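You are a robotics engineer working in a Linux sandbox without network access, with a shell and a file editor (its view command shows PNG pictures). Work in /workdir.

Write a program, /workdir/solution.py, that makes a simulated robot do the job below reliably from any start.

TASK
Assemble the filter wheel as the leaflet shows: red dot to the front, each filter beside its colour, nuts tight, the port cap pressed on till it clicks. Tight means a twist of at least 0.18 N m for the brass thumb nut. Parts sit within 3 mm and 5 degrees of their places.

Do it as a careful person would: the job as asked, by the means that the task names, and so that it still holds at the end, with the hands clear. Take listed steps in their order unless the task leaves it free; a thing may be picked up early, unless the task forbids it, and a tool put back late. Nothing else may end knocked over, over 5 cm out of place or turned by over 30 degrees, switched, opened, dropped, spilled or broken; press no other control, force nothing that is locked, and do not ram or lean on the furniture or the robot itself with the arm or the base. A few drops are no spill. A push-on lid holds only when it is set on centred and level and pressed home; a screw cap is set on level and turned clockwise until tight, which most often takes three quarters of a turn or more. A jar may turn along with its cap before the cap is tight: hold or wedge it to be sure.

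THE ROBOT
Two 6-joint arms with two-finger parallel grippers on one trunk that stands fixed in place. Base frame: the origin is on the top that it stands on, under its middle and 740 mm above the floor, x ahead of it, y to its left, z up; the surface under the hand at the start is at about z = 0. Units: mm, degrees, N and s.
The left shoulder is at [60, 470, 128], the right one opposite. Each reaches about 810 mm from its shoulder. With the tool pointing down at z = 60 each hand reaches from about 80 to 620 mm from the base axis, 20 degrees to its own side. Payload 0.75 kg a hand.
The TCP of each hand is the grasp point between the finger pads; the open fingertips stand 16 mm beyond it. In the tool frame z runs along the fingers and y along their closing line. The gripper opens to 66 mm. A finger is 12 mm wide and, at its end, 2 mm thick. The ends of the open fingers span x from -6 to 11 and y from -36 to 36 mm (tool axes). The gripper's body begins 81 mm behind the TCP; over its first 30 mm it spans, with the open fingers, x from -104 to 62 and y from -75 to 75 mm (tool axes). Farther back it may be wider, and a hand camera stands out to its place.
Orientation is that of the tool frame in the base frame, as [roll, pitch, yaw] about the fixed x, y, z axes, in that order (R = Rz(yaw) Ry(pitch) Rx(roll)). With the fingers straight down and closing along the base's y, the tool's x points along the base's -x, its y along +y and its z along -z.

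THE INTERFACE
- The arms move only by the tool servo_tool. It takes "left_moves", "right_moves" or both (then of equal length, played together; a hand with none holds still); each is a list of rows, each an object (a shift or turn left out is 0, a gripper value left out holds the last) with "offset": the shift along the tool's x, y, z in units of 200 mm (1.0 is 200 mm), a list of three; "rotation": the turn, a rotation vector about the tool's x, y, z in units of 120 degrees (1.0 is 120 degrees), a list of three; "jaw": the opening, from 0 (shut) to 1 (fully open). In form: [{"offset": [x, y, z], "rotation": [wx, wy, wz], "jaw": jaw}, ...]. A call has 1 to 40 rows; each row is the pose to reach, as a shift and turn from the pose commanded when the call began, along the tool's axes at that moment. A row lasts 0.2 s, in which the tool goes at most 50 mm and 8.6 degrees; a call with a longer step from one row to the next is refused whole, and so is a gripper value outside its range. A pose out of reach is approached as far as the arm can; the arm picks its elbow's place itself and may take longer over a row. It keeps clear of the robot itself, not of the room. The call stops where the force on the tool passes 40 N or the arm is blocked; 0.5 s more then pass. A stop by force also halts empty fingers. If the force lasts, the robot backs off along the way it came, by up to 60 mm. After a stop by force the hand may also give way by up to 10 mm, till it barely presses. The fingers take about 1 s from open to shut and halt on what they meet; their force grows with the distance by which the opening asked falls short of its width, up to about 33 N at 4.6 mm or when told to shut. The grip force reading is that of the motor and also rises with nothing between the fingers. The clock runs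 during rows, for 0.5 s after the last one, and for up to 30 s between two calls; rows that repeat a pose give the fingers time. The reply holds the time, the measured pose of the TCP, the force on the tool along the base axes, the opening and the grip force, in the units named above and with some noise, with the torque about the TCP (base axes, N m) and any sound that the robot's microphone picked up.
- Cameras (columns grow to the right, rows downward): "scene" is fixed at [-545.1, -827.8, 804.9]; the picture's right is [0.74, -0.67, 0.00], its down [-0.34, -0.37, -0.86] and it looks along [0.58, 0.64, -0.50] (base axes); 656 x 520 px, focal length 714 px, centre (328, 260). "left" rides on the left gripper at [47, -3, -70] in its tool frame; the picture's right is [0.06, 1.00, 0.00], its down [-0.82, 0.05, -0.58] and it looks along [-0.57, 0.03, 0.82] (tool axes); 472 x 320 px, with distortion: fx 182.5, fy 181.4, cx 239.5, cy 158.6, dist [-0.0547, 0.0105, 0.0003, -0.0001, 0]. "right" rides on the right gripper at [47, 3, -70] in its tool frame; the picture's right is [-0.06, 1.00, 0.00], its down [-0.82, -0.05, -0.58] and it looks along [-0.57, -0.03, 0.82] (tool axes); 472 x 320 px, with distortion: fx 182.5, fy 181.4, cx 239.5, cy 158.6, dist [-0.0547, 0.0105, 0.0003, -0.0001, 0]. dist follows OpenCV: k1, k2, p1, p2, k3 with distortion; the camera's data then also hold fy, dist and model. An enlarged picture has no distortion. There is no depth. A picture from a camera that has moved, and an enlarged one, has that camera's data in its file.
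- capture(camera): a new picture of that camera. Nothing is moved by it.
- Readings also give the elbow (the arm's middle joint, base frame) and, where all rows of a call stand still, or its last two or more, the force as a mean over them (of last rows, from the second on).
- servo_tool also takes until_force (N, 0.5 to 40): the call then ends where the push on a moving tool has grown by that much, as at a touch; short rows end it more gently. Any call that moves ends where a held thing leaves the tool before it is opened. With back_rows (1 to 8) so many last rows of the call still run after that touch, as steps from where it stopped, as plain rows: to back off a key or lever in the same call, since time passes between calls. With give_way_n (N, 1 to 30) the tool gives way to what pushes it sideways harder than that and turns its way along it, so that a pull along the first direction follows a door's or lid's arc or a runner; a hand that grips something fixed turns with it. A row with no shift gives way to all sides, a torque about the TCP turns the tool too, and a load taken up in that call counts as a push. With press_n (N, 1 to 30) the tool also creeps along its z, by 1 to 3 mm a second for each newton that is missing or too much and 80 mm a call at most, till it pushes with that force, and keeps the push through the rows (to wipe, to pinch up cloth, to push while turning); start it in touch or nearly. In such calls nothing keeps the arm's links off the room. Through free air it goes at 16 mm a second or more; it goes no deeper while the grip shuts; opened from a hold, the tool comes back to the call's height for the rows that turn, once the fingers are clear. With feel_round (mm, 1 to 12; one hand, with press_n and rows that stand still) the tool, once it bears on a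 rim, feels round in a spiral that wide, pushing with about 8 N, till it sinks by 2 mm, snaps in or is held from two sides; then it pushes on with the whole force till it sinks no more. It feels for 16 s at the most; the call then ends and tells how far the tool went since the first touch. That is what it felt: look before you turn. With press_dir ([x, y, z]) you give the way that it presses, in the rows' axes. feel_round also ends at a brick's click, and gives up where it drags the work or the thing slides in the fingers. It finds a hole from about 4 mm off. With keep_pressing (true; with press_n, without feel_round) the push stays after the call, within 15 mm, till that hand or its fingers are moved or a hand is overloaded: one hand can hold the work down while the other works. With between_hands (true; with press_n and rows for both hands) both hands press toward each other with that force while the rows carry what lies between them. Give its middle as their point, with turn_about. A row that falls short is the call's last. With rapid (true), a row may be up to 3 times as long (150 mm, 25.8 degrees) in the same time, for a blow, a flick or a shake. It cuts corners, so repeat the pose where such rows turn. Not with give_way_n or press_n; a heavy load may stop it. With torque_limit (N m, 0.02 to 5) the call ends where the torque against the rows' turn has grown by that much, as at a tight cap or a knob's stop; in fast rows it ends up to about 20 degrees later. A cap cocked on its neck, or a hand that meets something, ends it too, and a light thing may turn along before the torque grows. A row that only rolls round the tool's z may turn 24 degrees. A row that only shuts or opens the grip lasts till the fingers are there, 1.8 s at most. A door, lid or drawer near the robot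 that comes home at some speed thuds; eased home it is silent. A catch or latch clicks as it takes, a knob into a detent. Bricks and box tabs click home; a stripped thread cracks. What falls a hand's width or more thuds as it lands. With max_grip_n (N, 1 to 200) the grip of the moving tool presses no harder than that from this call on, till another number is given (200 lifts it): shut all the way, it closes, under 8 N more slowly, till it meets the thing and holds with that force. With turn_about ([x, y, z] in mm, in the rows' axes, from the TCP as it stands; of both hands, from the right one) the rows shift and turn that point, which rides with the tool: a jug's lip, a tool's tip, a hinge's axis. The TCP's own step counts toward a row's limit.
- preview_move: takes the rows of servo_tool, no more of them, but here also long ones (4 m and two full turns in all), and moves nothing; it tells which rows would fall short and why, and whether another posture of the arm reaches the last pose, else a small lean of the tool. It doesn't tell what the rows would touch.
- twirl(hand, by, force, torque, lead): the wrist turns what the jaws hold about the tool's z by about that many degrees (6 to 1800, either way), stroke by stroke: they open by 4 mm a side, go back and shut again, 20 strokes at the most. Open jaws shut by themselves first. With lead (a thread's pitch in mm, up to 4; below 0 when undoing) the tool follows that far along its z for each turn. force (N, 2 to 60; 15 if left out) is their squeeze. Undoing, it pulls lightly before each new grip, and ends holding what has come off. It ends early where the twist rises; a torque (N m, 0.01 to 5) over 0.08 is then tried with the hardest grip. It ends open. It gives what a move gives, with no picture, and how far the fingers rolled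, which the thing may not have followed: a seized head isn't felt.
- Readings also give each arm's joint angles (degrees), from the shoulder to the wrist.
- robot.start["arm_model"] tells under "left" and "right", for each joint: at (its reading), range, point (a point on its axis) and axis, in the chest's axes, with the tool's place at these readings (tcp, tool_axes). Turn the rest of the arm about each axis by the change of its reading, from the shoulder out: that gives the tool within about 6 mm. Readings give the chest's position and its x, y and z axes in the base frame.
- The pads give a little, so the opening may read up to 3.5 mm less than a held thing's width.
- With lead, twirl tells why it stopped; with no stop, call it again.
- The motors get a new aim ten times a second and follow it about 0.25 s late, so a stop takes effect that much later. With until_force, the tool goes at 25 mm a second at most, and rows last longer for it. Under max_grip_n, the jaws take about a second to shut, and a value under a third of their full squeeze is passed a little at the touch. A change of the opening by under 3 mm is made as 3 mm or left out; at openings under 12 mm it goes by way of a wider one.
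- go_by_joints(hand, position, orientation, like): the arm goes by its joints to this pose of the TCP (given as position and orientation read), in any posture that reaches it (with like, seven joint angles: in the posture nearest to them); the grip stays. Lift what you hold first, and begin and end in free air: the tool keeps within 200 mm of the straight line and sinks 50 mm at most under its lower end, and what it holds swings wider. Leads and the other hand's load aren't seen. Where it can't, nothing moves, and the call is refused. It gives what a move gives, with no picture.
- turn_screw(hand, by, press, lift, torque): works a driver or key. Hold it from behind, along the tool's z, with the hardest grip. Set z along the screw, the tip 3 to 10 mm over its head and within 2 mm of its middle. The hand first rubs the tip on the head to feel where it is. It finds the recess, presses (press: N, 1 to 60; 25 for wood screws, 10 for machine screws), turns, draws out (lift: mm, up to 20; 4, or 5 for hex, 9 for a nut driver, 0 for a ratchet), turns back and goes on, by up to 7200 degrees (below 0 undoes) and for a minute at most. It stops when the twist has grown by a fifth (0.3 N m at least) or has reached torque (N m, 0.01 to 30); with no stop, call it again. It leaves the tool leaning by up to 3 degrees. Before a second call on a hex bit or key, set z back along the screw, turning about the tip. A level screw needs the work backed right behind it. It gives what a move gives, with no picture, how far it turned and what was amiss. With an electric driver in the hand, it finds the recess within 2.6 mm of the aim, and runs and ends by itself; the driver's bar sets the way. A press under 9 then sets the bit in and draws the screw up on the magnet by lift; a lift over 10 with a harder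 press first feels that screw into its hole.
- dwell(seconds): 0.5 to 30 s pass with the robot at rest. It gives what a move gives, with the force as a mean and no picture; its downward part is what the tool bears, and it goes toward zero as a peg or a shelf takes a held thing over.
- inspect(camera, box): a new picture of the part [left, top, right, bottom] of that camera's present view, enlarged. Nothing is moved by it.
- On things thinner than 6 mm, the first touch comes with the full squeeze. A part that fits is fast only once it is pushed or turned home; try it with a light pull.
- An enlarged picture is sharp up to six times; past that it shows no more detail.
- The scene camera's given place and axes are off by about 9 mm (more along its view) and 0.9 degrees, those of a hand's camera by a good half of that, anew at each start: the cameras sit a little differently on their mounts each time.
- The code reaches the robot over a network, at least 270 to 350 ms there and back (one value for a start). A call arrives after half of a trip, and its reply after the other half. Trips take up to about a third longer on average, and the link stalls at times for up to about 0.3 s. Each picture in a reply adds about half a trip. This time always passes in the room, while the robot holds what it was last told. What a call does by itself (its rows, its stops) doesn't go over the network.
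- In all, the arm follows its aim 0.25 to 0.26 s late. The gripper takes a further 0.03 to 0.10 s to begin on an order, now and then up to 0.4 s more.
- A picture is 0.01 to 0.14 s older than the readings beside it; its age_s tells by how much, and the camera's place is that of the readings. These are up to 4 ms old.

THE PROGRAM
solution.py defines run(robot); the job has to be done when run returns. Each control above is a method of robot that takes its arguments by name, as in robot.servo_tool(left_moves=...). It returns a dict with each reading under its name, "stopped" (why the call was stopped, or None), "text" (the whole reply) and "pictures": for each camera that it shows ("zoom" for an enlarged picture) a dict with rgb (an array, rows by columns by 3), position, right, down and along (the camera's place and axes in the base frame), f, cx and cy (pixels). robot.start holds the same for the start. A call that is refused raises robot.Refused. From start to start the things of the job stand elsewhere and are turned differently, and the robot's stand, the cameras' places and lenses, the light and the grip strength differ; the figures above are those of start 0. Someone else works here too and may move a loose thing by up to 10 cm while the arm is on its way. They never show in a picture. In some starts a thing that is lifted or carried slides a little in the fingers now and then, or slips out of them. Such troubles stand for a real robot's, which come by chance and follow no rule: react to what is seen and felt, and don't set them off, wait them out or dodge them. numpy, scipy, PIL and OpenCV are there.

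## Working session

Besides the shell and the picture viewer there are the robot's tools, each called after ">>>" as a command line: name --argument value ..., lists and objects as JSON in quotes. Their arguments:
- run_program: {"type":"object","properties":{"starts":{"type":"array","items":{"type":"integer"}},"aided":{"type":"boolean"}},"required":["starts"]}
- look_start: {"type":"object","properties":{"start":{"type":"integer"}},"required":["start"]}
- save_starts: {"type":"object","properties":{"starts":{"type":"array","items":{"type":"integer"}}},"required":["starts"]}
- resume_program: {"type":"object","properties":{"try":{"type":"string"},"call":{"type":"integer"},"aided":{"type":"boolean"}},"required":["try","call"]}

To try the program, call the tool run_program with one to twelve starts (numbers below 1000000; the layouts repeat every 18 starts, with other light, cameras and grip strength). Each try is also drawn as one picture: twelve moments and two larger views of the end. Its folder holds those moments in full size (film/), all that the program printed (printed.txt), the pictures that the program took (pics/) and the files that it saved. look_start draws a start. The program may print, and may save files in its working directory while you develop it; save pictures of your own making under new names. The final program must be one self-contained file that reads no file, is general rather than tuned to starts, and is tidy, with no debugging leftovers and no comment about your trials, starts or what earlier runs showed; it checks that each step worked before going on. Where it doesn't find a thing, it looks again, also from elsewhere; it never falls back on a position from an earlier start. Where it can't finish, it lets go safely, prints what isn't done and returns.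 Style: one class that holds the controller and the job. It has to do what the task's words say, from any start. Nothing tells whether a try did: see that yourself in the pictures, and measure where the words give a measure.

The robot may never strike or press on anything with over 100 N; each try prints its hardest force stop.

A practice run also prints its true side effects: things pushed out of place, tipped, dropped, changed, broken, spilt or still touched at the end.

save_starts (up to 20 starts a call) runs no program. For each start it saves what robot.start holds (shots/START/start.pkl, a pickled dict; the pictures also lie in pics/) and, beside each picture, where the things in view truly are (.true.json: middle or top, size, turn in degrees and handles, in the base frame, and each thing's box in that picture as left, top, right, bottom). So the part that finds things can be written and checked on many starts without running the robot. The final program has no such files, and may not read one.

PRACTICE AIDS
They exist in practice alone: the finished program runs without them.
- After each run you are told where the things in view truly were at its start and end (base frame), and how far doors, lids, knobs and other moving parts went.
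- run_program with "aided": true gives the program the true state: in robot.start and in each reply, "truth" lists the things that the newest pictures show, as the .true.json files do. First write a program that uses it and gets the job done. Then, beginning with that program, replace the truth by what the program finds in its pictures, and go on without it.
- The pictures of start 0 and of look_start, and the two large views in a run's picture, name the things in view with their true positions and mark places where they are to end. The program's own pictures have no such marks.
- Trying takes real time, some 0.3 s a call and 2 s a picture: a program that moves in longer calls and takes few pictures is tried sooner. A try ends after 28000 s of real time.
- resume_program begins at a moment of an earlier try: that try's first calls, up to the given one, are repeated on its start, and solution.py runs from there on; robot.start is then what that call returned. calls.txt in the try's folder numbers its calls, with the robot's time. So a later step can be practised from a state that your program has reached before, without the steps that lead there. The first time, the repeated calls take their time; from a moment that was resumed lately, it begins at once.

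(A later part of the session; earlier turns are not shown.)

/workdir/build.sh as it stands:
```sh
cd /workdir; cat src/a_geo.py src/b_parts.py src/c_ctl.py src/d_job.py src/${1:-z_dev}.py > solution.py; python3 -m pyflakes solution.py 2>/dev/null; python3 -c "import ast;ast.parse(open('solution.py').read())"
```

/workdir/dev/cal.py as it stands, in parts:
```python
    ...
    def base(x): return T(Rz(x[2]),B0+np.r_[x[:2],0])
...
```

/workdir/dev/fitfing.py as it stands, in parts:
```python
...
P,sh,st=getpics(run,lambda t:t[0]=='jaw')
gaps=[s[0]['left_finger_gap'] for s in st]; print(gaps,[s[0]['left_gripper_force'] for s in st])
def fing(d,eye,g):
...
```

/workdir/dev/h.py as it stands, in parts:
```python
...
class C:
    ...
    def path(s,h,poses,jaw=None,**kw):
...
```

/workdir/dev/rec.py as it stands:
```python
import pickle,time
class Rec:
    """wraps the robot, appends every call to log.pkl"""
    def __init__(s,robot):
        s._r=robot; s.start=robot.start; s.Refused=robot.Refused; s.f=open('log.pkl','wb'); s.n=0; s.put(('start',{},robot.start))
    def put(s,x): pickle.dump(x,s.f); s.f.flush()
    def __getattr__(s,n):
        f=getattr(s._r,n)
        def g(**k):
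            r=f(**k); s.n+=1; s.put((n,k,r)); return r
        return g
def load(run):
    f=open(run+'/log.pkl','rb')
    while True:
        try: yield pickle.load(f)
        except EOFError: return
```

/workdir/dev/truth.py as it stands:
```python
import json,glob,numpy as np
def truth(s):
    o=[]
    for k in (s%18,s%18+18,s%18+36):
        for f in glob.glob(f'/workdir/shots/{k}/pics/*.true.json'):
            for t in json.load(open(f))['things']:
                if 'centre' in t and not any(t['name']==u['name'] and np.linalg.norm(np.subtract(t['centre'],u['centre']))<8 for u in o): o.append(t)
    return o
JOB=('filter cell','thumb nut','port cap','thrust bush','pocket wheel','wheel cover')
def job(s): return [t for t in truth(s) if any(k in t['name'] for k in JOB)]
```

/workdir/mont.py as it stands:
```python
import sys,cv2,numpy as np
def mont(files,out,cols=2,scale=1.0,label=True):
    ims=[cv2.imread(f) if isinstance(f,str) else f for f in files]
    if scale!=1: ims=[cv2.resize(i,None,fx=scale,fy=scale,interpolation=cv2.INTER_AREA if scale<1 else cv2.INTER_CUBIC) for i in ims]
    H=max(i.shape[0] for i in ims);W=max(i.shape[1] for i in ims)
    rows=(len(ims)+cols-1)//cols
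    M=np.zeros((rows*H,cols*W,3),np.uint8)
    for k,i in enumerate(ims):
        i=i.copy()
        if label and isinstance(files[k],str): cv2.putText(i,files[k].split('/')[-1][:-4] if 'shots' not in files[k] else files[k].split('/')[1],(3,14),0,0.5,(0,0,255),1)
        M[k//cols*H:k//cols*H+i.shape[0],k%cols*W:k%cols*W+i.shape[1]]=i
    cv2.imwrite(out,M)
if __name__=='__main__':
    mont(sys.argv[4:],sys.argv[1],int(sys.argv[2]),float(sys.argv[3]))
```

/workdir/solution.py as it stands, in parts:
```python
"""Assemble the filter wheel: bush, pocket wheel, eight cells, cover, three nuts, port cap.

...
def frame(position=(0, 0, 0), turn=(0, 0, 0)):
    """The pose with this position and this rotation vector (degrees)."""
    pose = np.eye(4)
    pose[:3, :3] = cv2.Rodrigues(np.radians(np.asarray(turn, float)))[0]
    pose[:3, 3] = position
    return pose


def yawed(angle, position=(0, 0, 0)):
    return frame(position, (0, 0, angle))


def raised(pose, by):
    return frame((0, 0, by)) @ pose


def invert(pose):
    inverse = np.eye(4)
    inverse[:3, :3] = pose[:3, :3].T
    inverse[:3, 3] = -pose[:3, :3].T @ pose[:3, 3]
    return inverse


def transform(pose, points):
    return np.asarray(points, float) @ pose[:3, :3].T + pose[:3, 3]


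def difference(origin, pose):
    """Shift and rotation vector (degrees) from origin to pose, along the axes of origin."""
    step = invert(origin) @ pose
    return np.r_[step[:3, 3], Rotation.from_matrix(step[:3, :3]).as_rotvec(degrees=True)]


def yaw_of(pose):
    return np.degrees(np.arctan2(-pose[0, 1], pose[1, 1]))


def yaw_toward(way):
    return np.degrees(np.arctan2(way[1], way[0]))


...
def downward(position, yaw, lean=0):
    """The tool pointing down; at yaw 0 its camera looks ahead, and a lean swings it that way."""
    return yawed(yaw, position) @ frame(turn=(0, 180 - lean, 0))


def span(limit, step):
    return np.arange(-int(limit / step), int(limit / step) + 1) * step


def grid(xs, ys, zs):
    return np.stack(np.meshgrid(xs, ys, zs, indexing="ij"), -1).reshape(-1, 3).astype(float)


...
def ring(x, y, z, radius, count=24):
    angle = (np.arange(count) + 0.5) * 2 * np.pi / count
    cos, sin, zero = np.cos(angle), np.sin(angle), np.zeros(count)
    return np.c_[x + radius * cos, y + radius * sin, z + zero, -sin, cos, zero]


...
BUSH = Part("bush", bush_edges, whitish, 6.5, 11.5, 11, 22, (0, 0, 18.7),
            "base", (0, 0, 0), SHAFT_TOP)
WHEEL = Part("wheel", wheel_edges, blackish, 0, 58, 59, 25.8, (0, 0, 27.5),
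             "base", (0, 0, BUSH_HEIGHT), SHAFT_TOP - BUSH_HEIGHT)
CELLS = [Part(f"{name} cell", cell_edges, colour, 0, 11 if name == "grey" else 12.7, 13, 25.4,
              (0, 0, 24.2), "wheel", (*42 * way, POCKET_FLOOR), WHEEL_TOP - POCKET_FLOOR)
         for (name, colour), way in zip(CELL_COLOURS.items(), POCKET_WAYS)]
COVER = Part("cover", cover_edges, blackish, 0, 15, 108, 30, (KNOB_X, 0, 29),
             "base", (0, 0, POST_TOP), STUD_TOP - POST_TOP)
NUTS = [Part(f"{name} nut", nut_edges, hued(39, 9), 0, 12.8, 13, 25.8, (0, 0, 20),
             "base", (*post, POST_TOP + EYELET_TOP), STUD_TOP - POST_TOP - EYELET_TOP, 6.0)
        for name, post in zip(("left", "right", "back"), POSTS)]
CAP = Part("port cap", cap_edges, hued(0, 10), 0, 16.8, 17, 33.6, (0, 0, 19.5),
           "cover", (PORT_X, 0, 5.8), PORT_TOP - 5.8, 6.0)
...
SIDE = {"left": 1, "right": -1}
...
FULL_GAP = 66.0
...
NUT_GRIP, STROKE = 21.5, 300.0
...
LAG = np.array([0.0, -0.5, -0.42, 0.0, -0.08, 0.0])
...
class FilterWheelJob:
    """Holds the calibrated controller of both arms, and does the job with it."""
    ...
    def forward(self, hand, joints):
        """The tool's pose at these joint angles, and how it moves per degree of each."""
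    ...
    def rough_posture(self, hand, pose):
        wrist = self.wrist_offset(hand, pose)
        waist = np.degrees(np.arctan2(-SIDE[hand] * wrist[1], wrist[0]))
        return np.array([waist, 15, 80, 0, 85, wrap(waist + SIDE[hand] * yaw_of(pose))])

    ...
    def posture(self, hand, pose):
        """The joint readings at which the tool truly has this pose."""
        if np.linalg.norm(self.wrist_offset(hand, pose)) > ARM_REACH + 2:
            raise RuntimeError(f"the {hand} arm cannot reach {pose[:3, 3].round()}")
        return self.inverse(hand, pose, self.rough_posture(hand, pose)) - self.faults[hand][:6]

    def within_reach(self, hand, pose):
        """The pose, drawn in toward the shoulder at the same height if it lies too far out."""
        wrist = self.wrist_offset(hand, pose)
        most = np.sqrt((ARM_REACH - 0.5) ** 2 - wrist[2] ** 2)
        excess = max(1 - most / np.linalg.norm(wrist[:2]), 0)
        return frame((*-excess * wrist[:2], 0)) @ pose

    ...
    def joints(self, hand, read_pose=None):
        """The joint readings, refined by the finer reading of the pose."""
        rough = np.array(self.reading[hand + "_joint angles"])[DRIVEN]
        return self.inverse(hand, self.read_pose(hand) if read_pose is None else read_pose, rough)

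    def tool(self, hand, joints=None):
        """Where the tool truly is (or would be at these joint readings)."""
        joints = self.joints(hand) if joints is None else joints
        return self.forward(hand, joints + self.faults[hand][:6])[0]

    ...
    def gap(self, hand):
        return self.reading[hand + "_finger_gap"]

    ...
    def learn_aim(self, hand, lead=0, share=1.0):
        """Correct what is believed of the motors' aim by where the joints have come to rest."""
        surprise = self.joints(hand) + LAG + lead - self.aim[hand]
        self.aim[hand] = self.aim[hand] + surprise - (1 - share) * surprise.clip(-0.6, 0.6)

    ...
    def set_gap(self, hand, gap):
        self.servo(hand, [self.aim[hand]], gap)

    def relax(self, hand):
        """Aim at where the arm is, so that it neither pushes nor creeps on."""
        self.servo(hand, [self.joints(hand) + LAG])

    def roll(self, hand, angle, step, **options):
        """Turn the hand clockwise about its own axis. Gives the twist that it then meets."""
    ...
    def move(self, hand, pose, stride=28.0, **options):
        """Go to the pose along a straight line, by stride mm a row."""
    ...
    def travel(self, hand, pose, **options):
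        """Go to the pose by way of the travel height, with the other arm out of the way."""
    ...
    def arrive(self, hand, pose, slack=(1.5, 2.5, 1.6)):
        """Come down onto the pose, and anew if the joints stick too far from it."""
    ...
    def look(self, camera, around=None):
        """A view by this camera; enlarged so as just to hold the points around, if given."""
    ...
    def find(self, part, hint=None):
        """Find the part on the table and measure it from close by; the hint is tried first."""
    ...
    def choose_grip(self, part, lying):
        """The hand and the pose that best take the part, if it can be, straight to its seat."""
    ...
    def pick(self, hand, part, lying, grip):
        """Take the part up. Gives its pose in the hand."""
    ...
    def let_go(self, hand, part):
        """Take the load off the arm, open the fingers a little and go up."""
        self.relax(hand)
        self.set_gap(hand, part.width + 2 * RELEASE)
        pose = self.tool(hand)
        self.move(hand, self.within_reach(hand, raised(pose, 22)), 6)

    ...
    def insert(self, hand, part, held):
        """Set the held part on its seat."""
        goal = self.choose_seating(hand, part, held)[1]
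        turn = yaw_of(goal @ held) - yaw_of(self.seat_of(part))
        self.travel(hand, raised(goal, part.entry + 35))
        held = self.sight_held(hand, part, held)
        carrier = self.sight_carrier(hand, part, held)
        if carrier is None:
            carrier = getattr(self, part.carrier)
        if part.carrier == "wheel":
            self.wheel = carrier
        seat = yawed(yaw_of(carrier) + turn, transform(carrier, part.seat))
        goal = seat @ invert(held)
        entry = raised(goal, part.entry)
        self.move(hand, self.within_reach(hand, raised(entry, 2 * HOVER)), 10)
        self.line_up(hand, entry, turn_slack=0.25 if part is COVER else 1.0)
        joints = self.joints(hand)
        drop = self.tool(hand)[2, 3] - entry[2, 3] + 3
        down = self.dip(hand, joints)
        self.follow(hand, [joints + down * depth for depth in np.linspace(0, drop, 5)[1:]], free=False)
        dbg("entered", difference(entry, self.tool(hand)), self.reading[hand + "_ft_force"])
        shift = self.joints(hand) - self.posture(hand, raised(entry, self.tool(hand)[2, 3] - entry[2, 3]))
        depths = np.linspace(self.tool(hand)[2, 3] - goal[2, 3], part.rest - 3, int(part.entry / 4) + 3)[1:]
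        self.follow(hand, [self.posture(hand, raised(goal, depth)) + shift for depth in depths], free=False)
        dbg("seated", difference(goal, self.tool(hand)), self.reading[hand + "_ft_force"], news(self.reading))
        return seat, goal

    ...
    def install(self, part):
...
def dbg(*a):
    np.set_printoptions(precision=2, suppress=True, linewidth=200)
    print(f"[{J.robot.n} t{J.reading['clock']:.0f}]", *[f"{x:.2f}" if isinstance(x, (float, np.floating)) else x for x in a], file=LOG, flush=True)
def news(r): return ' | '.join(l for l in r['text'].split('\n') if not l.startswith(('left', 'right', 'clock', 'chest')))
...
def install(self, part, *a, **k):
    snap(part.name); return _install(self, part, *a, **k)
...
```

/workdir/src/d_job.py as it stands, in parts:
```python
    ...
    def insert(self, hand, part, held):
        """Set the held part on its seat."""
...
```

```bash
cd /workdir && sh build.sh && cat >> solution.py <<'E'

def truth_of(J, key, near=None):
    r = J.robot.capture(camera=J.hand)
    ts = [t for t in r['truth'] if key in t['name']] if isinstance(r['truth'], list) else r['truth']
    if near is not None and isinstance(ts, list): ts = [t for t in ts if np.linalg.norm(np.subtract(t['centre'][:2], near[:2])) < 25]
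    return [{k: v for k, v in t.items() if k not in ('box',)} for t in ts] if isinstance(ts, list) else ts
def preview(J, hand, pose):
    step = difference(J.forward(hand, J.aim[hand])[0], J.forward(hand, J.posture(hand, pose) + LAG)[0])
    return J.robot.preview_move(**{hand + "_moves": [{"offset": (step[:3] / 200).tolist(), "rotation": (step[3:] / 120).tolist()}]})
H = {'green cell': 15, 'left nut': 14, 'port cap': 12, 'bush': 10}
def low(part, pose):
    return transform(pose, np.vstack([ring(0, 0, z, part.width / 2)[:, :3] for z in (0, H[part.name])]))[:, 2].min()
def pinch(spot, yaw, lean):
    g = downward(spot, yaw, lean) @ frame((-3, 0, -12))
    return raised(g, max(0, 3 - transform(g, [(-1.7, 0, 16), (8.5, 0, 16)])[:, 2].min()))
def shots(J, hand, spot, yaw, tag):
    for turn in (0, 70):
        J.move(hand, J.within_reach(hand, downward((*spot[:2], 85), yaw + turn * SIDE[hand] * -1)), gap=FULL_GAP)
        v = J.look(hand, transform(frame((*spot[:2], 0)), grid((-28, 28), (-28, 28), (0, 25))))
        cv2.imwrite(f'tip_{tag}_{turn}.png', v['rgb'][..., ::-1])
        pickle.dump((J.robot.n, 'tip', tag, {k: x for k, x in v.items() if k != 'pixels'}, frame((*spot[:2], 0)), None, {}), FITS); FITS.flush()
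def EXPERIMENT(J):
    for y in (0, 45, 90, 135, -90):
        for lean in (0, -15):
            r = preview(J, 'right', downward((181, -465, 24), y, lean)); dbg('preview', y, lean, list(r), r['text'])
    for part, key in ((CELLS[3], 'green'), (NUTS[0], 'nut'), (CAP, 'cap'), (BUSH, 'bush')):
      try:
        lying = J.find(part); hand, grip = J.choose_grip(part, lying); J.hand = hand
        held = J.pick(hand, part, lying, grip)
        k = len(J.fitted); J.fitted.append(None); J.fitted.pop()
        best = None
        for spot in grid(range(150, 420, 10), span(420, 10), [0]):
            d = np.linalg.norm(spot[:2] - J.shoulder[hand][:2])
            if 280 < d < 400 and abs(spot[:2] - J.base[:2, 3]).max() > 170:
                room = np.linalg.norm(J.clutter - spot[:2], axis=1).min()
                if best is None or room > best[0]: best = room, spot
        spot = best[1]; yaw = yaw_toward(spot[:2] - J.shoulder[hand][:2]); dbg('spot', best)
        pose = yawed(yaw_of(J.tool(hand) @ held) + yaw - yaw_of(J.tool(hand)), spot) @ invert(held)
        J.travel(hand, raised(pose, 15)); J.move(hand, raised(pose, -2), 4, free=False); J.let_go(hand, part)
        lying = J.tool(hand) @ held; lying = yawed(0, (*lying[:2, 3], 0))
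        for stage, (l0, l1) in enumerate(((-35, 40), (-20, 40))):
            mid = transform(lying, (0, 0, H[part.name] / 2))
            g = pinch(mid, yaw, l0); dbg('posture', J.posture(hand, g), preview(J, hand, g)['text'])
            J.move(hand, raised(g, 40), gap=part.width + 16); J.arrive(hand, g); J.set_gap(hand, 0); dbg('gripped', J.gap(hand), J.reading[hand + '_ft_force'])
            held = invert(J.tool(hand)) @ lying
            J.move(hand, raised(J.tool(hand), 40), 10)
            e = downward(mid, yaw, l1); e = frame((*(mid - transform(e @ held, (0, 0, H[part.name] / 2)))[:2], 0)) @ e; e = raised(e, -low(part, e @ held))
            dbg('posture', J.posture(hand, e), e[2, 3], preview(J, hand, e)['text'])
            J.move(hand, raised(e, 30)); J.move(hand, raised(e, 8), 8); J.move(hand, raised(e, -2), 3, free=False)
            dbg('down', difference(e, J.tool(hand)), J.reading[hand + '_ft_force'])
            J.let_go(hand, part); J.move(hand, raised(J.tool(hand), 40), 15)
            shots(J, hand, mid, yaw, f'{key}{stage}')
            t = truth_of(J, key); dbg('truth', t)
            t = min(t, key=lambda t: np.linalg.norm(np.subtract(t['centre'][:2], mid[:2])))
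            c = np.array(t['centre'], float)
            lying = yawed(yaw, (*c[:2], part.width / 2)) @ frame(turn=(0, -90, 0)) @ frame((0, 0, -H[part.name] / 2))
        J.clutter = np.vstack([J.clutter, c[:2] + grid(span(12, 4), span(12, 4), [0])[:, :2]])
      except Exception: dbg(traceback.format_exc())
    J.install(COVER)
    def screw(hand, part, seat):
        J.hand = hand
        spot = transform(seat, (0, 0, NUT_GRIP))
        waist = J.rough_posture(hand, downward(spot, 0))[0]
        start = downward(spot, STROKE / 2 - SIDE[hand] * waist) @ frame((-0.7, 0, 0))
        J.relax(hand)
        def regrip():
            J.set_gap(hand, part.width + 10)
            J.roll(hand, SIDE[hand] * (J.joints(hand)[5] - J.posture(hand, start)[5]), 22)
            if (abs(difference(start, J.tool(hand))[:3]) > 1.4).any():
                J.arrive(hand, start, (1.2, 1.2, 1.2)); J.relax(hand)
            J.set_gap(hand, 0)
        def tell(tag, t): dbg(tag, t, 'j6', J.joints(hand)[5], J.gap(hand), J.reading[hand + '_gripper_force'], (J.reading['stopped'] or '')[:50], truth_of(J, 'nut', spot))
        for _ in range(7):
            regrip(); tell('stroke', J.roll(hand, STROKE, 10, torque_limit=0.12))
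        regrip()
        for _ in range(14):
            t = J.roll(hand, 8, 2); tell('step', t)
            if t > 0.15: break
        for _ in range(4): tell('more', J.roll(hand, 2, 2))
        for limit in (0.15, 0.2, 0.25, 0.3):
            regrip(); tell(f'slow {limit}', J.roll(hand, 15, 0.5, torque_limit=limit))
        regrip()
        for _ in range(8): tell('back', J.roll(hand, -1.5, 2))
        J.set_gap(hand, part.width + 10)
        J.reading = J.robot.twirl(hand=hand, by=60, torque=0.25, lead=1.0); J.learn_aim(hand); tell('twirl', news(J.reading))
        J.set_gap(hand, part.width + 10)
    J.screw = screw
    J.install(NUTS[1])
E
```

```text
(no output)
```

>>> run_program --starts '[135,130]' --aided true

```text
start 135: the program ran to its end; ended at 369 s after 217 calls; force stops 1, the hardest at 51 N; side effects: none; picture: runs/019_start135/film.png
truly, at the start (base frame, mm): thrust bush middle [127.0, -57.0, 5.0], turned 62.0 degrees; pocket wheel middle [219.0, -314.0, 11.0], turned -51.0 degrees; red filter cell middle [188.0, -190.0, 8.0], turned -37.0 degrees; orange filter cell middle [366.0, -328.0, 8.0], turned 137.0 degrees; yellow filter cell middle [557.0, -403.0, 8.0], turned 86.0 degrees; green filter cell middle [483.0, -381.0, 8.0], turned -5.0 degrees; teal filter cell middle [429.0, -150.0, 8.0], turned 40.0 degrees; blue filter cell middle [180.0, -464.0, 8.0], turned 171.0 degrees; purple filter cell middle [433.0, -271.0, 8.0], turned 179.0 degrees; grey filter cell middle [435.0, 4.0, 8.0], turned 150.0 degrees; clear wheel cover middle [226.0, 64.0, 13.0], turned 175.0 degrees; brass thumb nut middle [340.0, -17.0, 7.0], turned 138.0 degrees; brass thumb nut middle [378.0, 46.0, 7.0], turned -77.0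 degrees; brass thumb nut middle [354.0, 148.0, 7.0], turned -71.0 degrees; port cap middle [418.0, 130.0, 6.0], turned -103.0 degrees; beam splitter head middle [310.0, 225.0, 21.0], turned -90.0 degrees
truly, at the end (base frame, mm): 
  pickle.dump(d, open(f'state_{J.robot.n}.pkl', 'wb')); dbg('==== ' + name)
    ~~~~~~~~~~~^^^^^^^^^^^^^^^^^^^^^^^^^^^^^^^^^^^^^^^^^
AttributeError: Can't get local object 'EXPERIMENT.<locals>.screw'

1 cpu 16

start 130: the program ran to its end; ended at 410 s after 238 calls; force stops 0; side effects: none; picture: runs/019_start130/film.png
truly, at the start (base frame, mm): thrust bush middle [400.0, -164.0, 5.0], turned 132.0 degrees; pocket wheel middle [225.0, -92.0, 11.0], turned -43.0 degrees; red filter cell middle [442.0, -47.0, 8.0], turned 81.0 degrees; orange filter cell middle [339.0, -368.0, 8.0], turned 153.0 degrees; yellow filter cell middle [121.0, -221.0, 8.0], turned -130.0 degrees; green filter cell middle [355.0, -42.0, 8.0], turned 26.0 degrees; teal filter cell middle [369.0, -264.0, 8.0], turned 15.0 degrees; blue filter cell middle [201.0, -248.0, 8.0], turned -100.0 degrees; purple filter cell middle [169.0, 29.0, 8.0], turned 88.0 degrees; grey filter cell middle [371.0, 166.0, 8.0], turned 161.0 degrees; clear wheel cover middle [235.0, 269.0, 13.0], turned -93.0 degrees; brass thumb nut middle [425.0, 166.0, 7.0], turned -38.0 degrees; brass thumb nut middle [358.0, 293.0, 7.0], turned -61.0 degrees; brass thumb nut middle [454.0, 348.0, 7.0], turned -116.0 degrees; port cap middle [370.0, 360.0, 6.0], turned -59.0 degrees; filter wheel leaflet middle [599.0, 75.0, 133.0], turned -90.0 degrees
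truly, at the end (base frame, mm): 
  pickle.dump(d, open(f'state_{J.robot.n}.pkl', 'wb')); dbg('==== ' + name)
    ~~~~~~~~~~~^^^^^^^^^^^^^^^^^^^^^^^^^^^^^^^^^^^^^^^^^
AttributeError: Can't get local object 'EXPERIMENT.<locals>.screw'

1 cpu 14
```

```bash
cd /workdir; cut -c1-420 runs/019_start135/dbg.txt | head -90
```

```text
[83 t152] preview 0 0 ['stopped', 'text', 'right hand would fall short', 'truth', 'pictures'] right hand would fall short: row 1 (row 1: the arm would meet the robot's body; short by 23.0 mm and 0.0 degrees; no clear posture reaches the last pose from here; it does with the tool turned by [-21.0, 22.0, 0.0] degrees about the base axes)
[84 t152] preview 0 -15 ['stopped', 'text', 'every row is in reach', 'truth', 'pictures'] every row is in reach
[85 t152] preview 45 0 ['stopped', 'text', 'right hand would fall short', 'truth', 'pictures'] right hand would fall short: row 1 (row 1: the arm would meet the robot's body; short by 49.0 mm and 10.0 degrees; no clear posture reaches the last pose from here)
[86 t152] preview 45 -15 ['stopped', 'text', 'right hand would fall short', 'truth', 'pictures'] right hand would fall short: row 1 (row 1: the arm would meet the robot's body; short by 47.0 mm and 10.0 degrees; no clear posture reaches the last pose from here)
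[87 t152] preview 90 0 ['stopped', 'text', 'right hand would fall short', 'truth', 'pictures'] right hand would fall short: row 1 (row 1: the arm would meet the robot's body; short by 67.0 mm and 27.0 degrees; no clear posture reaches the last pose from here)
[88 t152] preview 90 -15 ['stopped', 'text', 'right hand would fall short', 'truth', 'pictures'] right hand would fall short: row 1 (row 1: the arm would meet the robot's body; short by 70.0 mm and 29.0 degrees; no clear posture reaches the last pose from here)
[89 t152] preview 135 0 ['stopped', 'text', 'right hand would fall short', 'truth', 'pictures'] right hand would fall short: row 1 (row 1: the arm would meet the robot's body; short by 66.0 mm and 42.0 degrees; no clear posture reaches the last pose from here)
[90 t152] preview 135 -15 ['stopped', 'text', 'right hand would fall short', 'truth', 'pictures'] right hand would fall short: row 1 (row 1: the arm would meet the robot's body; short by 71.0 mm and 44.0 degrees; no clear posture reaches the last pose from here)
[91 t152] preview -90 0 ['stopped', 'text', 'right hand would fall short', 'truth', 'pictures'] right hand would fall short: row 1 (row 1: the arm would meet the robot's body; short by 66.0 mm and 28.0 degrees; no clear posture reaches the last pose from here)
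[92 t152] preview -90 -15 ['stopped', 'text', 'right hand would fall short', 'truth', 'pictures'] right hand would fall short: row 1 (row 1: the arm would meet the robot's body; short by 63.0 mm and 27.0 degrees; no clear posture reaches the last pose from here)
[92 t152] Traceback (most recent call last):
  File "solution.py", line 1311, in EXPERIMENT
    lying = J.find(part); hand, grip = J.choose_grip(part, lying); J.hand = hand
  File "solution.py", line 957, in find
    choice = self.choose_grip(part, frame((spot[0] - part.grip[0], spot[1], 0)))
  File "solution.py", line 1019, in choose_grip
    onward = self.choose_seating(hand, part, invert(grip) @ lying)[0]
             ~~~~~~~~~~~~~~~~~~~^^^^^^^^^^^^^^^^^^^^^^^^^^^^^^^^^^
  File "solution.py", line 996, in choose_seating
    pose = self.seat_of(part) @ yawed(turn) @ invert(held)
           ~~~~~~~~~~~~^^^^^^
  File "solution.py", line 985, in seat_of
    return getattr(self, part.carrier) @ frame(part.seat)
           ~~~~~~~~~~~~~~~~~~~~~~~~~~~~^~~~~~~~~~~~~~~~~~
ValueError: matmul: Input operand 0 does not have enough dimensions (has 0, gufunc core with signature (n?,k),(k,m?)->(n?,m?) requires 1)

[96 t162] examine left nut [380.  44.] 0.97 0.86 [379.88  44.38   0.2 ] -0.00
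[99 t168] arrive [ 0.26 -0.68  1.06 -0.07  0.19  0.15]
[100 t169] gripped 24.60
[102 t173] spot (np.float64(70.02856560004639), array([410., 390.,   0.]))
[105 t181] Traceback (most recent call last):
  File "solution.py", line 1322, in EXPERIMENT
    J.travel(hand, raised(pose, 15)); J.move(hand, raised(pose, -2), 4, free=False); J.let_go(hand, part)
                                      ~~~~~~^^^^^^^^^^^^^^^^^^^^^^^^^^^^^^^^^^^^^^^
  File "solution.py", line 677, in move
    self.follow(hand, path + [end], **options)
    ~~~~~~~~~~~^^^^^^^^^^^^^^^^^^^^^^^^^^^^^^^
  File "solution.py", line 658, in follow
    self.servo(hand, aims + aims[-1:], gap)
    ~~~~~~~~~~^^^^^^^^^^^^^^^^^^^^^^^^^^^^^
  File "solution.py", line 631, in servo
    raise RuntimeError(f"the {hand} arm was stopped: {self.reading['stopped']}")
RuntimeError: the left arm was stopped: stopped in row 5 (left hand): the force on the tool passed its limit at 51 N (the readings are from after the stop); the commanded pose is now the measured one

[105 t181] Traceback (most recent call last):
  File "solution.py", line 1311, in EXPERIMENT
    lying = J.find(part); hand, grip = J.choose_grip(part, lying); J.hand = hand
  File "solution.py", line 957, in find
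    choice = self.choose_grip(part, frame((spot[0] - part.grip[0], spot[1], 0)))
  File "solution.py", line 1019, in choose_grip
    onward = self.choose_seating(hand, part, invert(grip) @ lying)[0]
             ~~~~~~~~~~~~~~~~~~~^^^^^^^^^^^^^^^^^^^^^^^^^^^^^^^^^^
  File "solution.py", line 996, in choose_seating
    pose = self.seat_of(part) @ yawed(turn) @ invert(held)
           ~~~~~~~~~~~~^^^^^^
  File "solution.py", line 985, in seat_of
    return getattr(self, part.carrier) @ frame(part.seat)
           ~~~~~~~~~~~~~~~~~~~~~~~~~~~~^~~~~~~~~~~~~~~~~~
ValueError: matmul: Input operand 0 does not have enough dimensions (has 0, gufunc core with signature (n?,k),(k,m?)->(n?,m?) requires 1)

[112 t193] examine bush [130. -56.] 0.90 0.97 [128.43 -57.07   1.19] 0.00
[115 t199] arrive [ 0.31  0.43  0.46 -0.09  0.11 -0.17]
[116 t200] gripped 20.60
[118 t204] spot (np.float64(83.5224520712844), array([ 340., -420.,    0.]))
[125 t216] posture [  9.78  25.13 104.63   1.62  85.32  -0.05] every row is in reach
[128 t222] arrive [-0.73  0.03  0.89 -0.04  0.06 -0.07]
[129 t224] gripped 20.30 [2.1, 0.1, 3.3]
[131 t226] posture [  9.94 -11.98 160.59   2.55  -8.53  -0.91] 24.05 every row is in reach
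[134 t233] down [-3.    0.47  0.35  0.25 -0.75 -0.33] [-4.7, -0.6, 15.3]
[143 t246] truth [{'name': 'thrust bush', 'centre': [344.0, -418.0, 11.0], 'size': [22.0, 22.0, 10.0], 'yaw': 100.0, 'tilt': 90, 'foot_top_z': [-2.0, 24.0]}]
[144 t246] posture [  9.88  14.76 115.13   1.63  70.19   0.03] every row is in reach
[147 t254] arrive [-0.04  0.11  0.84  0.09  0.05  0.  ]
[148 t255] gripped 20.60 [-1.5, 0.0, 1.7]
[150 t257] posture [ 10.23  -9.69 160.02   3.41 -10.25  -1.52] 19.41 every row is in reach
[153 t266] down [-3.52 -1.59  1.48  0.75 -0.68  0.89] [0.9, -1.0, 2.7]
[162 t278] truth []
[162 t278] Traceback (most recent call last):
  File "solution.py", line 1337, in EXPERIMENT
    t = min(t, key=lambda t: np.linalg.norm(np.subtract(t['centre'][:2], mid[:2])))
ValueError: min() iterable argument is empty

[162 t278] ==== cover
[166 t284] examine cover [232. 106.] 0.97 0.52 [209.64 142.62  -0.5 ] 121.42
[172 t294] round [232. 106.] [array([230., 108.]), array([228.,  54.])]
[176 t298] examine cover [230. 108.] 0.97 0.47 [210.   142.56  -0.67] 121.48
[185 t316] examine cover [228.  54.] 0.95 0.47 [187.98  78.69   0.45] 157.36
[191 t323] examine cover [228.  56.] 0.96 0.94 [227.14  65.21   0.9 ] -94.99
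[198 t338] arrive [ 0.48  1.42 -5.15 -0.11  0.21 -0.03]
[200 t341] arrive [-1.22  0.32  1.63 -0.1  -0.09 -0.16]
[202 t344] arrive [-0.73  0.05 -0.96 -0.    0.01 -0.15]
```

```bash
cd /workdir && grep -v -E "preview|posture" runs/019_start130/dbg.txt | cut -c1-260 | head -60; python3 - <<'E'
import glob,cv2,sys
sys.path.insert(0,'.')
from mont import mont
fs=sorted(glob.glob('runs/019_start130/tip_*.png')); print(fs)
ims=[]
for f in fs:
    i=cv2.imread(f)[:,60:420].copy(); cv2.putText(i,f.split('/')[-1],(3,14),0,.5,(0,0,255),1); ims.append(i)
mont(ims,'/tmp/m.png',4,1.0)
E
```

```text
[92 t154] Traceback (most recent call last):
  File "solution.py", line 1311, in EXPERIMENT
    lying = J.find(part); hand, grip = J.choose_grip(part, lying); J.hand = hand
  File "solution.py", line 957, in find
    choice = self.choose_grip(part, frame((spot[0] - part.grip[0], spot[1], 0)))
  File "solution.py", line 1019, in choose_grip
    onward = self.choose_seating(hand, part, invert(grip) @ lying)[0]
             ~~~~~~~~~~~~~~~~~~~^^^^^^^^^^^^^^^^^^^^^^^^^^^^^^^^^^
  File "solution.py", line 996, in choose_seating
    pose = self.seat_of(part) @ yawed(turn) @ invert(held)
           ~~~~~~~~~~~~^^^^^^
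  File "solution.py", line 985, in seat_of
    return getattr(self, part.carrier) @ frame(part.seat)
           ~~~~~~~~~~~~~~~~~~~~~~~~~~~~^~~~~~~~~~~~~~~~~~
ValueError: matmul: Input operand 0 does not have enough dimensions (has 0, gufunc core with signature (n?,k),(k,m?)->(n?,m?) requires 1)

[96 t164] examine left nut [354. 298.] 0.97 0.81 [353.5  298.31  -0.98] 0.00
[103 t181] arrive [-0.52 -0.24 -0.06 -0.11  0.05 -0.01]
[104 t182] gripped 24.80
[106 t185] spot (np.float64(85.44003745317531), array([400., 270.,   0.]))
[116 t203] arrive [ 0.25 -0.94 -1.39 -0.08 -0.02  0.38]
[117 t204] gripped 24.80 [-2.2, 1.2, 5.7]
[122 t214] down [ 1.88  0.36  1.2  -0.08  0.2  -0.04] [-1.2, 0.6, 5.1]
[131 t226] truth [{'name': 'brass thumb nut', 'centre': [425.0, 166.0, 7.0], 'size': [26.0, 26.0, 14.0], 'yaw': -38.0, 'tilt': 0, 'foot_top_z': [0.0, 14.0]}, {'name': 'brass thumb nut', 'centre': [399.0, 263.0, 13.0], 'size': [26.0, 26.0, 14.0], 'yaw': -122.0,
[135 t234] arrive [-0.93  0.45  0.65 -0.07  0.1  -0.17]
[136 t236] gripped 24.80 [4.4, -1.3, 3.9]
[141 t244] down [-18.21  10.76 -19.84  -0.87  -0.41  -0.54] [-1.3, 0.5, 1.3]
[150 t257] truth [{'name': 'brass thumb nut', 'centre': [425.0, 166.0, 7.0], 'size': [26.0, 26.0, 14.0], 'yaw': -38.0, 'tilt': 0, 'foot_top_z': [0.0, 14.0]}, {'name': 'brass thumb nut', 'centre': [378.0, 282.0, 7.0], 'size': [26.0, 26.0, 14.0], 'yaw': -113.0, 
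[150 t257] Traceback (most recent call last):
  File "solution.py", line 1311, in EXPERIMENT
    lying = J.find(part); hand, grip = J.choose_grip(part, lying); J.hand = hand
  File "solution.py", line 957, in find
    choice = self.choose_grip(part, frame((spot[0] - part.grip[0], spot[1], 0)))
  File "solution.py", line 1019, in choose_grip
    onward = self.choose_seating(hand, part, invert(grip) @ lying)[0]
             ~~~~~~~~~~~~~~~~~~~^^^^^^^^^^^^^^^^^^^^^^^^^^^^^^^^^^
  File "solution.py", line 996, in choose_seating
    pose = self.seat_of(part) @ yawed(turn) @ invert(held)
           ~~~~~~~~~~~~^^^^^^
  File "solution.py", line 985, in seat_of
    return getattr(self, part.carrier) @ frame(part.seat)
           ~~~~~~~~~~~~~~~~~~~~~~~~~~~~^~~~~~~~~~~~~~~~~~
ValueError: matmul: Input operand 0 does not have enough dimensions (has 0, gufunc core with signature (n?,k),(k,m?)->(n?,m?) requires 1)

[157 t272] examine bush [ 402. -158.] 0.87 0.95 [ 401.32 -157.38   -0.14] -0.00
[160 t277] arrive [-0.82 -0.37  0.47 -0.05 -0.02  0.17]
[161 t279] gripped 20.80
[163 t282] spot (np.float64(77.6659513557904), array([ 300., -200.,    0.]))
[173 t298] arrive [-1.22 -0.4  -0.32 -0.04  0.03  0.16]
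[174 t300] gripped 20.80 [1.9, 1.2, 3.1]
[179 t309] down [-0.59 -0.06  0.56  0.11 -0.24  0.11] [0.2, -0.2, 6.8]
[188 t322] truth [{'name': 'thrust bush', 'centre': [297.0, -208.0, 11.0], 'size': [22.0, 22.0, 10.0], 'yaw': 137.0, 'tilt': 90, 'foot_top_z': [-4.0, 26.0]}]
[192 t330] arrive [ 0.47 -0.1   0.33  0.13 -0.1  -0.03]
[193 t331] gripped 20.70 [-1.8, -2.2, 1.4]
[198 t343] down [-2.86 -5.99  0.92  1.02 -0.54  1.17] [1.2, 1.5, 3.6]
[207 t354] truth []
[207 t354] Traceback (most recent call last):
  File "solution.py", line 1337, in EXPERIMENT
    t = min(t, key=lambda t: np.linalg.norm(np.subtract(t['centre'][:2], mid[:2])))
ValueError: min() iterable argument is empty
['runs/019_start130/tip_bush0_0.png', 'runs/019_start130/tip_bush0_70.png', 'runs/019_start130/tip_bush1_0.png', 'runs/019_start130/tip_bush1_70.png', 'runs/019_start130/tip_nut0_0.png', 'runs/019_start130/tip_nut0_70.png', 'runs/019_start130/tip_nut1_0.png', 'runs/019_start130/tip_nut1_70.png']
```

View /tmp/m.png

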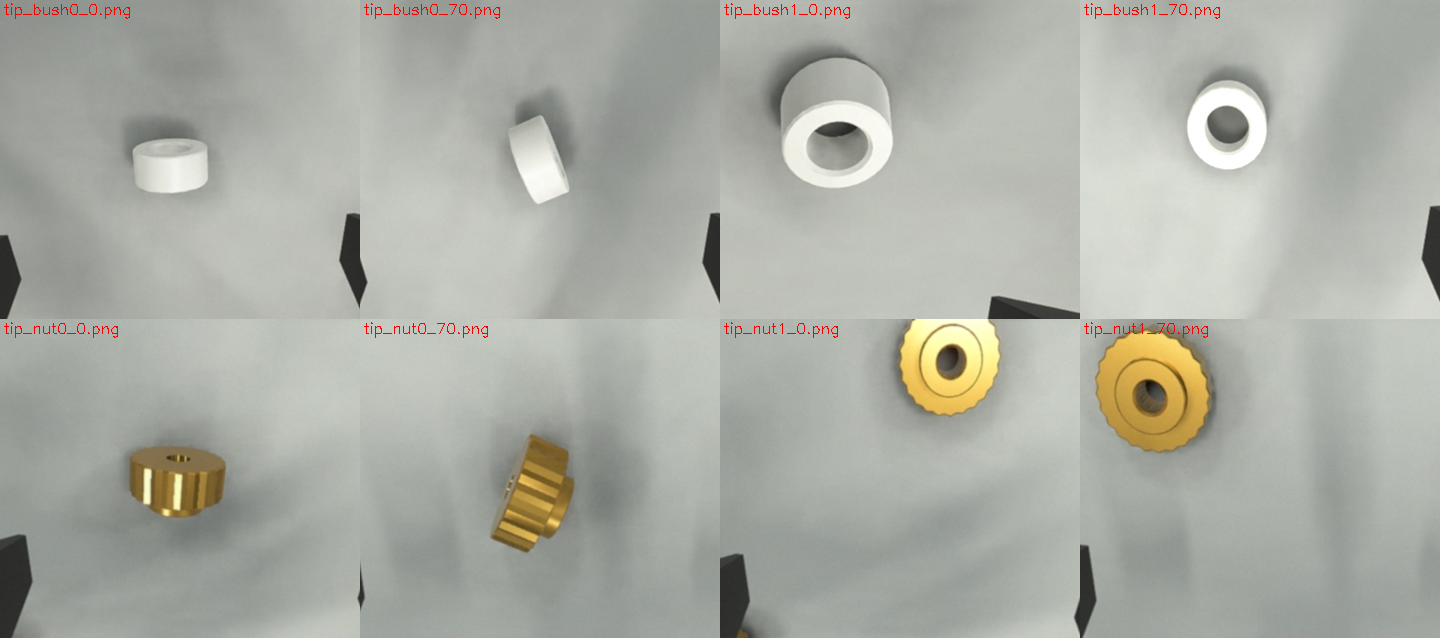

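```bash
cd /workdir && python3 - <<'E'
import sys; sys.path.insert(0,'dev')
from truth import truth, JOB
import numpy as np
for s in (9,4,0,12):
    T=truth(s); 
    print(s,[(t['name'],t['centre'],t.get('size')) for t in T if not any(k in t['name'] for k in JOB) and ('base' in t['name'] or 'board' in t['name'] or 'leaflet' in t['name'])])
E
python3 - <<'E'
s=open('/workdir/solution.py').read()
s=s.replace("""    for y in (0, 45, 90, 135, -90):
        for lean in (0, -15):
            r = preview(J, 'right', downward((181, -465, 24), y, lean)); dbg('preview', y, lean, list(r), r['text'])
""","    J.wheel = J.base @ frame(WHEEL.seat); J.cover = J.base @ frame(COVER.seat)\n")
s=s.replace("((CELLS[3], 'green'), (NUTS[0], 'nut'), (CAP, 'cap'), (BUSH, 'bush'))","((CELLS[3], 'green'), (CAP, 'cap'))")
s=s.replace("if 280 < d < 400 and abs(spot[:2] - J.base[:2, 3]).max() > 170:","if 390 < d < 450 and abs(spot[:2] - J.base[:2, 3]).max() > 150 and spot[1] < J.base[1, 3] + 240:")
s=s.replace("    J.screw = screw\n","    FilterWheelJob.screw = lambda self, *a: screw(*a)\n")
s=s.replace("""            t = min(t, key=lambda t: np.linalg.norm(np.subtract(t['centre'][:2], mid[:2])))
            c = np.array(t['centre'], float)""","""            c = np.array(min(t, key=lambda t: np.linalg.norm(np.subtract(t['centre'][:2], mid[:2])))['centre'], float) if t else mid""")
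open('/workdir/solution.py','w').write(s)
E
```

```text
9 []
4 [('filter wheel leaflet', [599.0, 75.0, 133.0], [420.0, 193.0, 265.0])]
0 []
12 []
```

>>> run_program --starts '[148,132]' --aided true

```text
start 148: the program ran to its end; ended at 731 s after 414 calls; force stops 0; side effects: none; picture: runs/020_start148/film.png
truly, at the start (base frame, mm): thrust bush middle [400.0, -164.0, 5.0], turned 132.0 degrees; pocket wheel middle [225.0, -92.0, 11.0], turned -43.0 degrees; red filter cell middle [442.0, -47.0, 8.0], turned 81.0 degrees; orange filter cell middle [339.0, -368.0, 8.0], turned 153.0 degrees; green filter cell middle [355.0, -42.0, 8.0], turned 26.0 degrees; teal filter cell middle [369.0, -264.0, 8.0], turned 15.0 degrees; blue filter cell middle [201.0, -248.0, 8.0], turned -100.0 degrees; purple filter cell middle [169.0, 29.0, 8.0], turned 88.0 degrees; grey filter cell middle [371.0, 166.0, 8.0], turned 161.0 degrees; clear wheel cover middle [235.0, 269.0, 13.0], turned -93.0 degrees; brass thumb nut middle [425.0, 166.0, 7.0], turned -38.0 degrees; brass thumb nut middle [358.0, 293.0, 7.0], turned -61.0 degrees; brass thumb nut middle [454.0, 348.0, 7.0], turned -116.0 degrees; port cap middle [370.0, 360.0, 6.0], turned -59.0 degrees; filter wheel leaflet middle [599.0, 75.0, 133.0], turned -90.0 degrees; beam splitter head middle [310.0, 425.0, 21.0], turned -90.0 degrees
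truly, at the end (base frame, mm): 
2 cpu 15

start 132: the program ran to its end; ended at 772 s after 429 calls; force stops 0; side effects: none; picture: runs/020_start132/film.png
truly, at the start (base frame, mm): thrust bush middle [318.0, -403.0, 5.0], turned 159.0 degrees; pocket wheel middle [289.0, -253.0, 11.0], turned -165.0 degrees; red filter cell middle [446.0, -291.0, 8.0], turned -171.0 degrees; orange filter cell middle [87.0, -238.0, 8.0], turned -10.0 degrees; yellow filter cell middle [400.0, -288.0, 8.0], turned -179.0 degrees; green filter cell middle [271.0, -395.0, 8.0], turned 148.0 degrees; teal filter cell middle [87.0, -161.0, 8.0], turned 173.0 degrees; blue filter cell middle [442.0, -105.0, 8.0], turned 37.0 degrees; purple filter cell middle [432.0, -28.0, 8.0], turned 21.0 degrees; grey filter cell middle [170.0, -137.0, 8.0], turned -96.0 degrees; clear wheel cover middle [167.0, 178.0, 13.0], turned -105.0 degrees; brass thumb nut middle [415.0, 72.0, 7.0], turned 13.0 degrees; brass thumb nut middle [363.0, 154.0, 7.0], turned -117.0 degrees; brass thumb nut middle [349.0, 269.0, 7.0], turned -104.0 degrees; port cap middle [447.0, 173.0, 6.0], turned -63.0 degrees; mirror head middle [396.0, 405.0, 23.0], turned -90.0 degrees
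truly, at the end (base frame, mm): thrust bush middle [318.0, -403.0, 5.0], turned 159.0 degrees; pocket wheel middle [289.0, -253.0, 11.0], turned -165.0 degrees; orange filter cell middle [87.0, -238.0, 8.0], turned -10.0 degrees; green filter cell middle [148.0, -39.0, 8.0], turned 81.0 degrees; teal filter cell middle [87.0, -161.0, 8.0], turned 173.0 degrees; blue filter cell middle [442.0, -105.0, 8.0], turned 37.0 degrees; purple filter cell middle [440.0, -44.0, 8.0], turned 45.0 degrees; grey filter cell middle [170.0, -137.0, 8.0], turned -96.0 degrees; clear wheel cover middle [308.0, -26.0, 75.0], turned -90.0 degrees; brass thumb nut middle [396.0, -20.0, 12.0], turned 123.0 degrees; brass thumb nut middle [243.0, -87.0, 73.0], turned -175.0 degrees; brass thumb nut middle [349.0, 269.0, 7.0], turned -104.0 degrees; port cap middle [154.0, 63.0, 6.0], turned 174.0 degrees; diode laser head middle [224.0, 405.0, 21.0], turned -90.0 degrees; beam splitter head middle [310.0, 405.0, 21.0], turned -90.0 degrees; beam splitter head middle [310.0, 325.0, 21.0], turned -90.0 degrees
2 cpu 18
```

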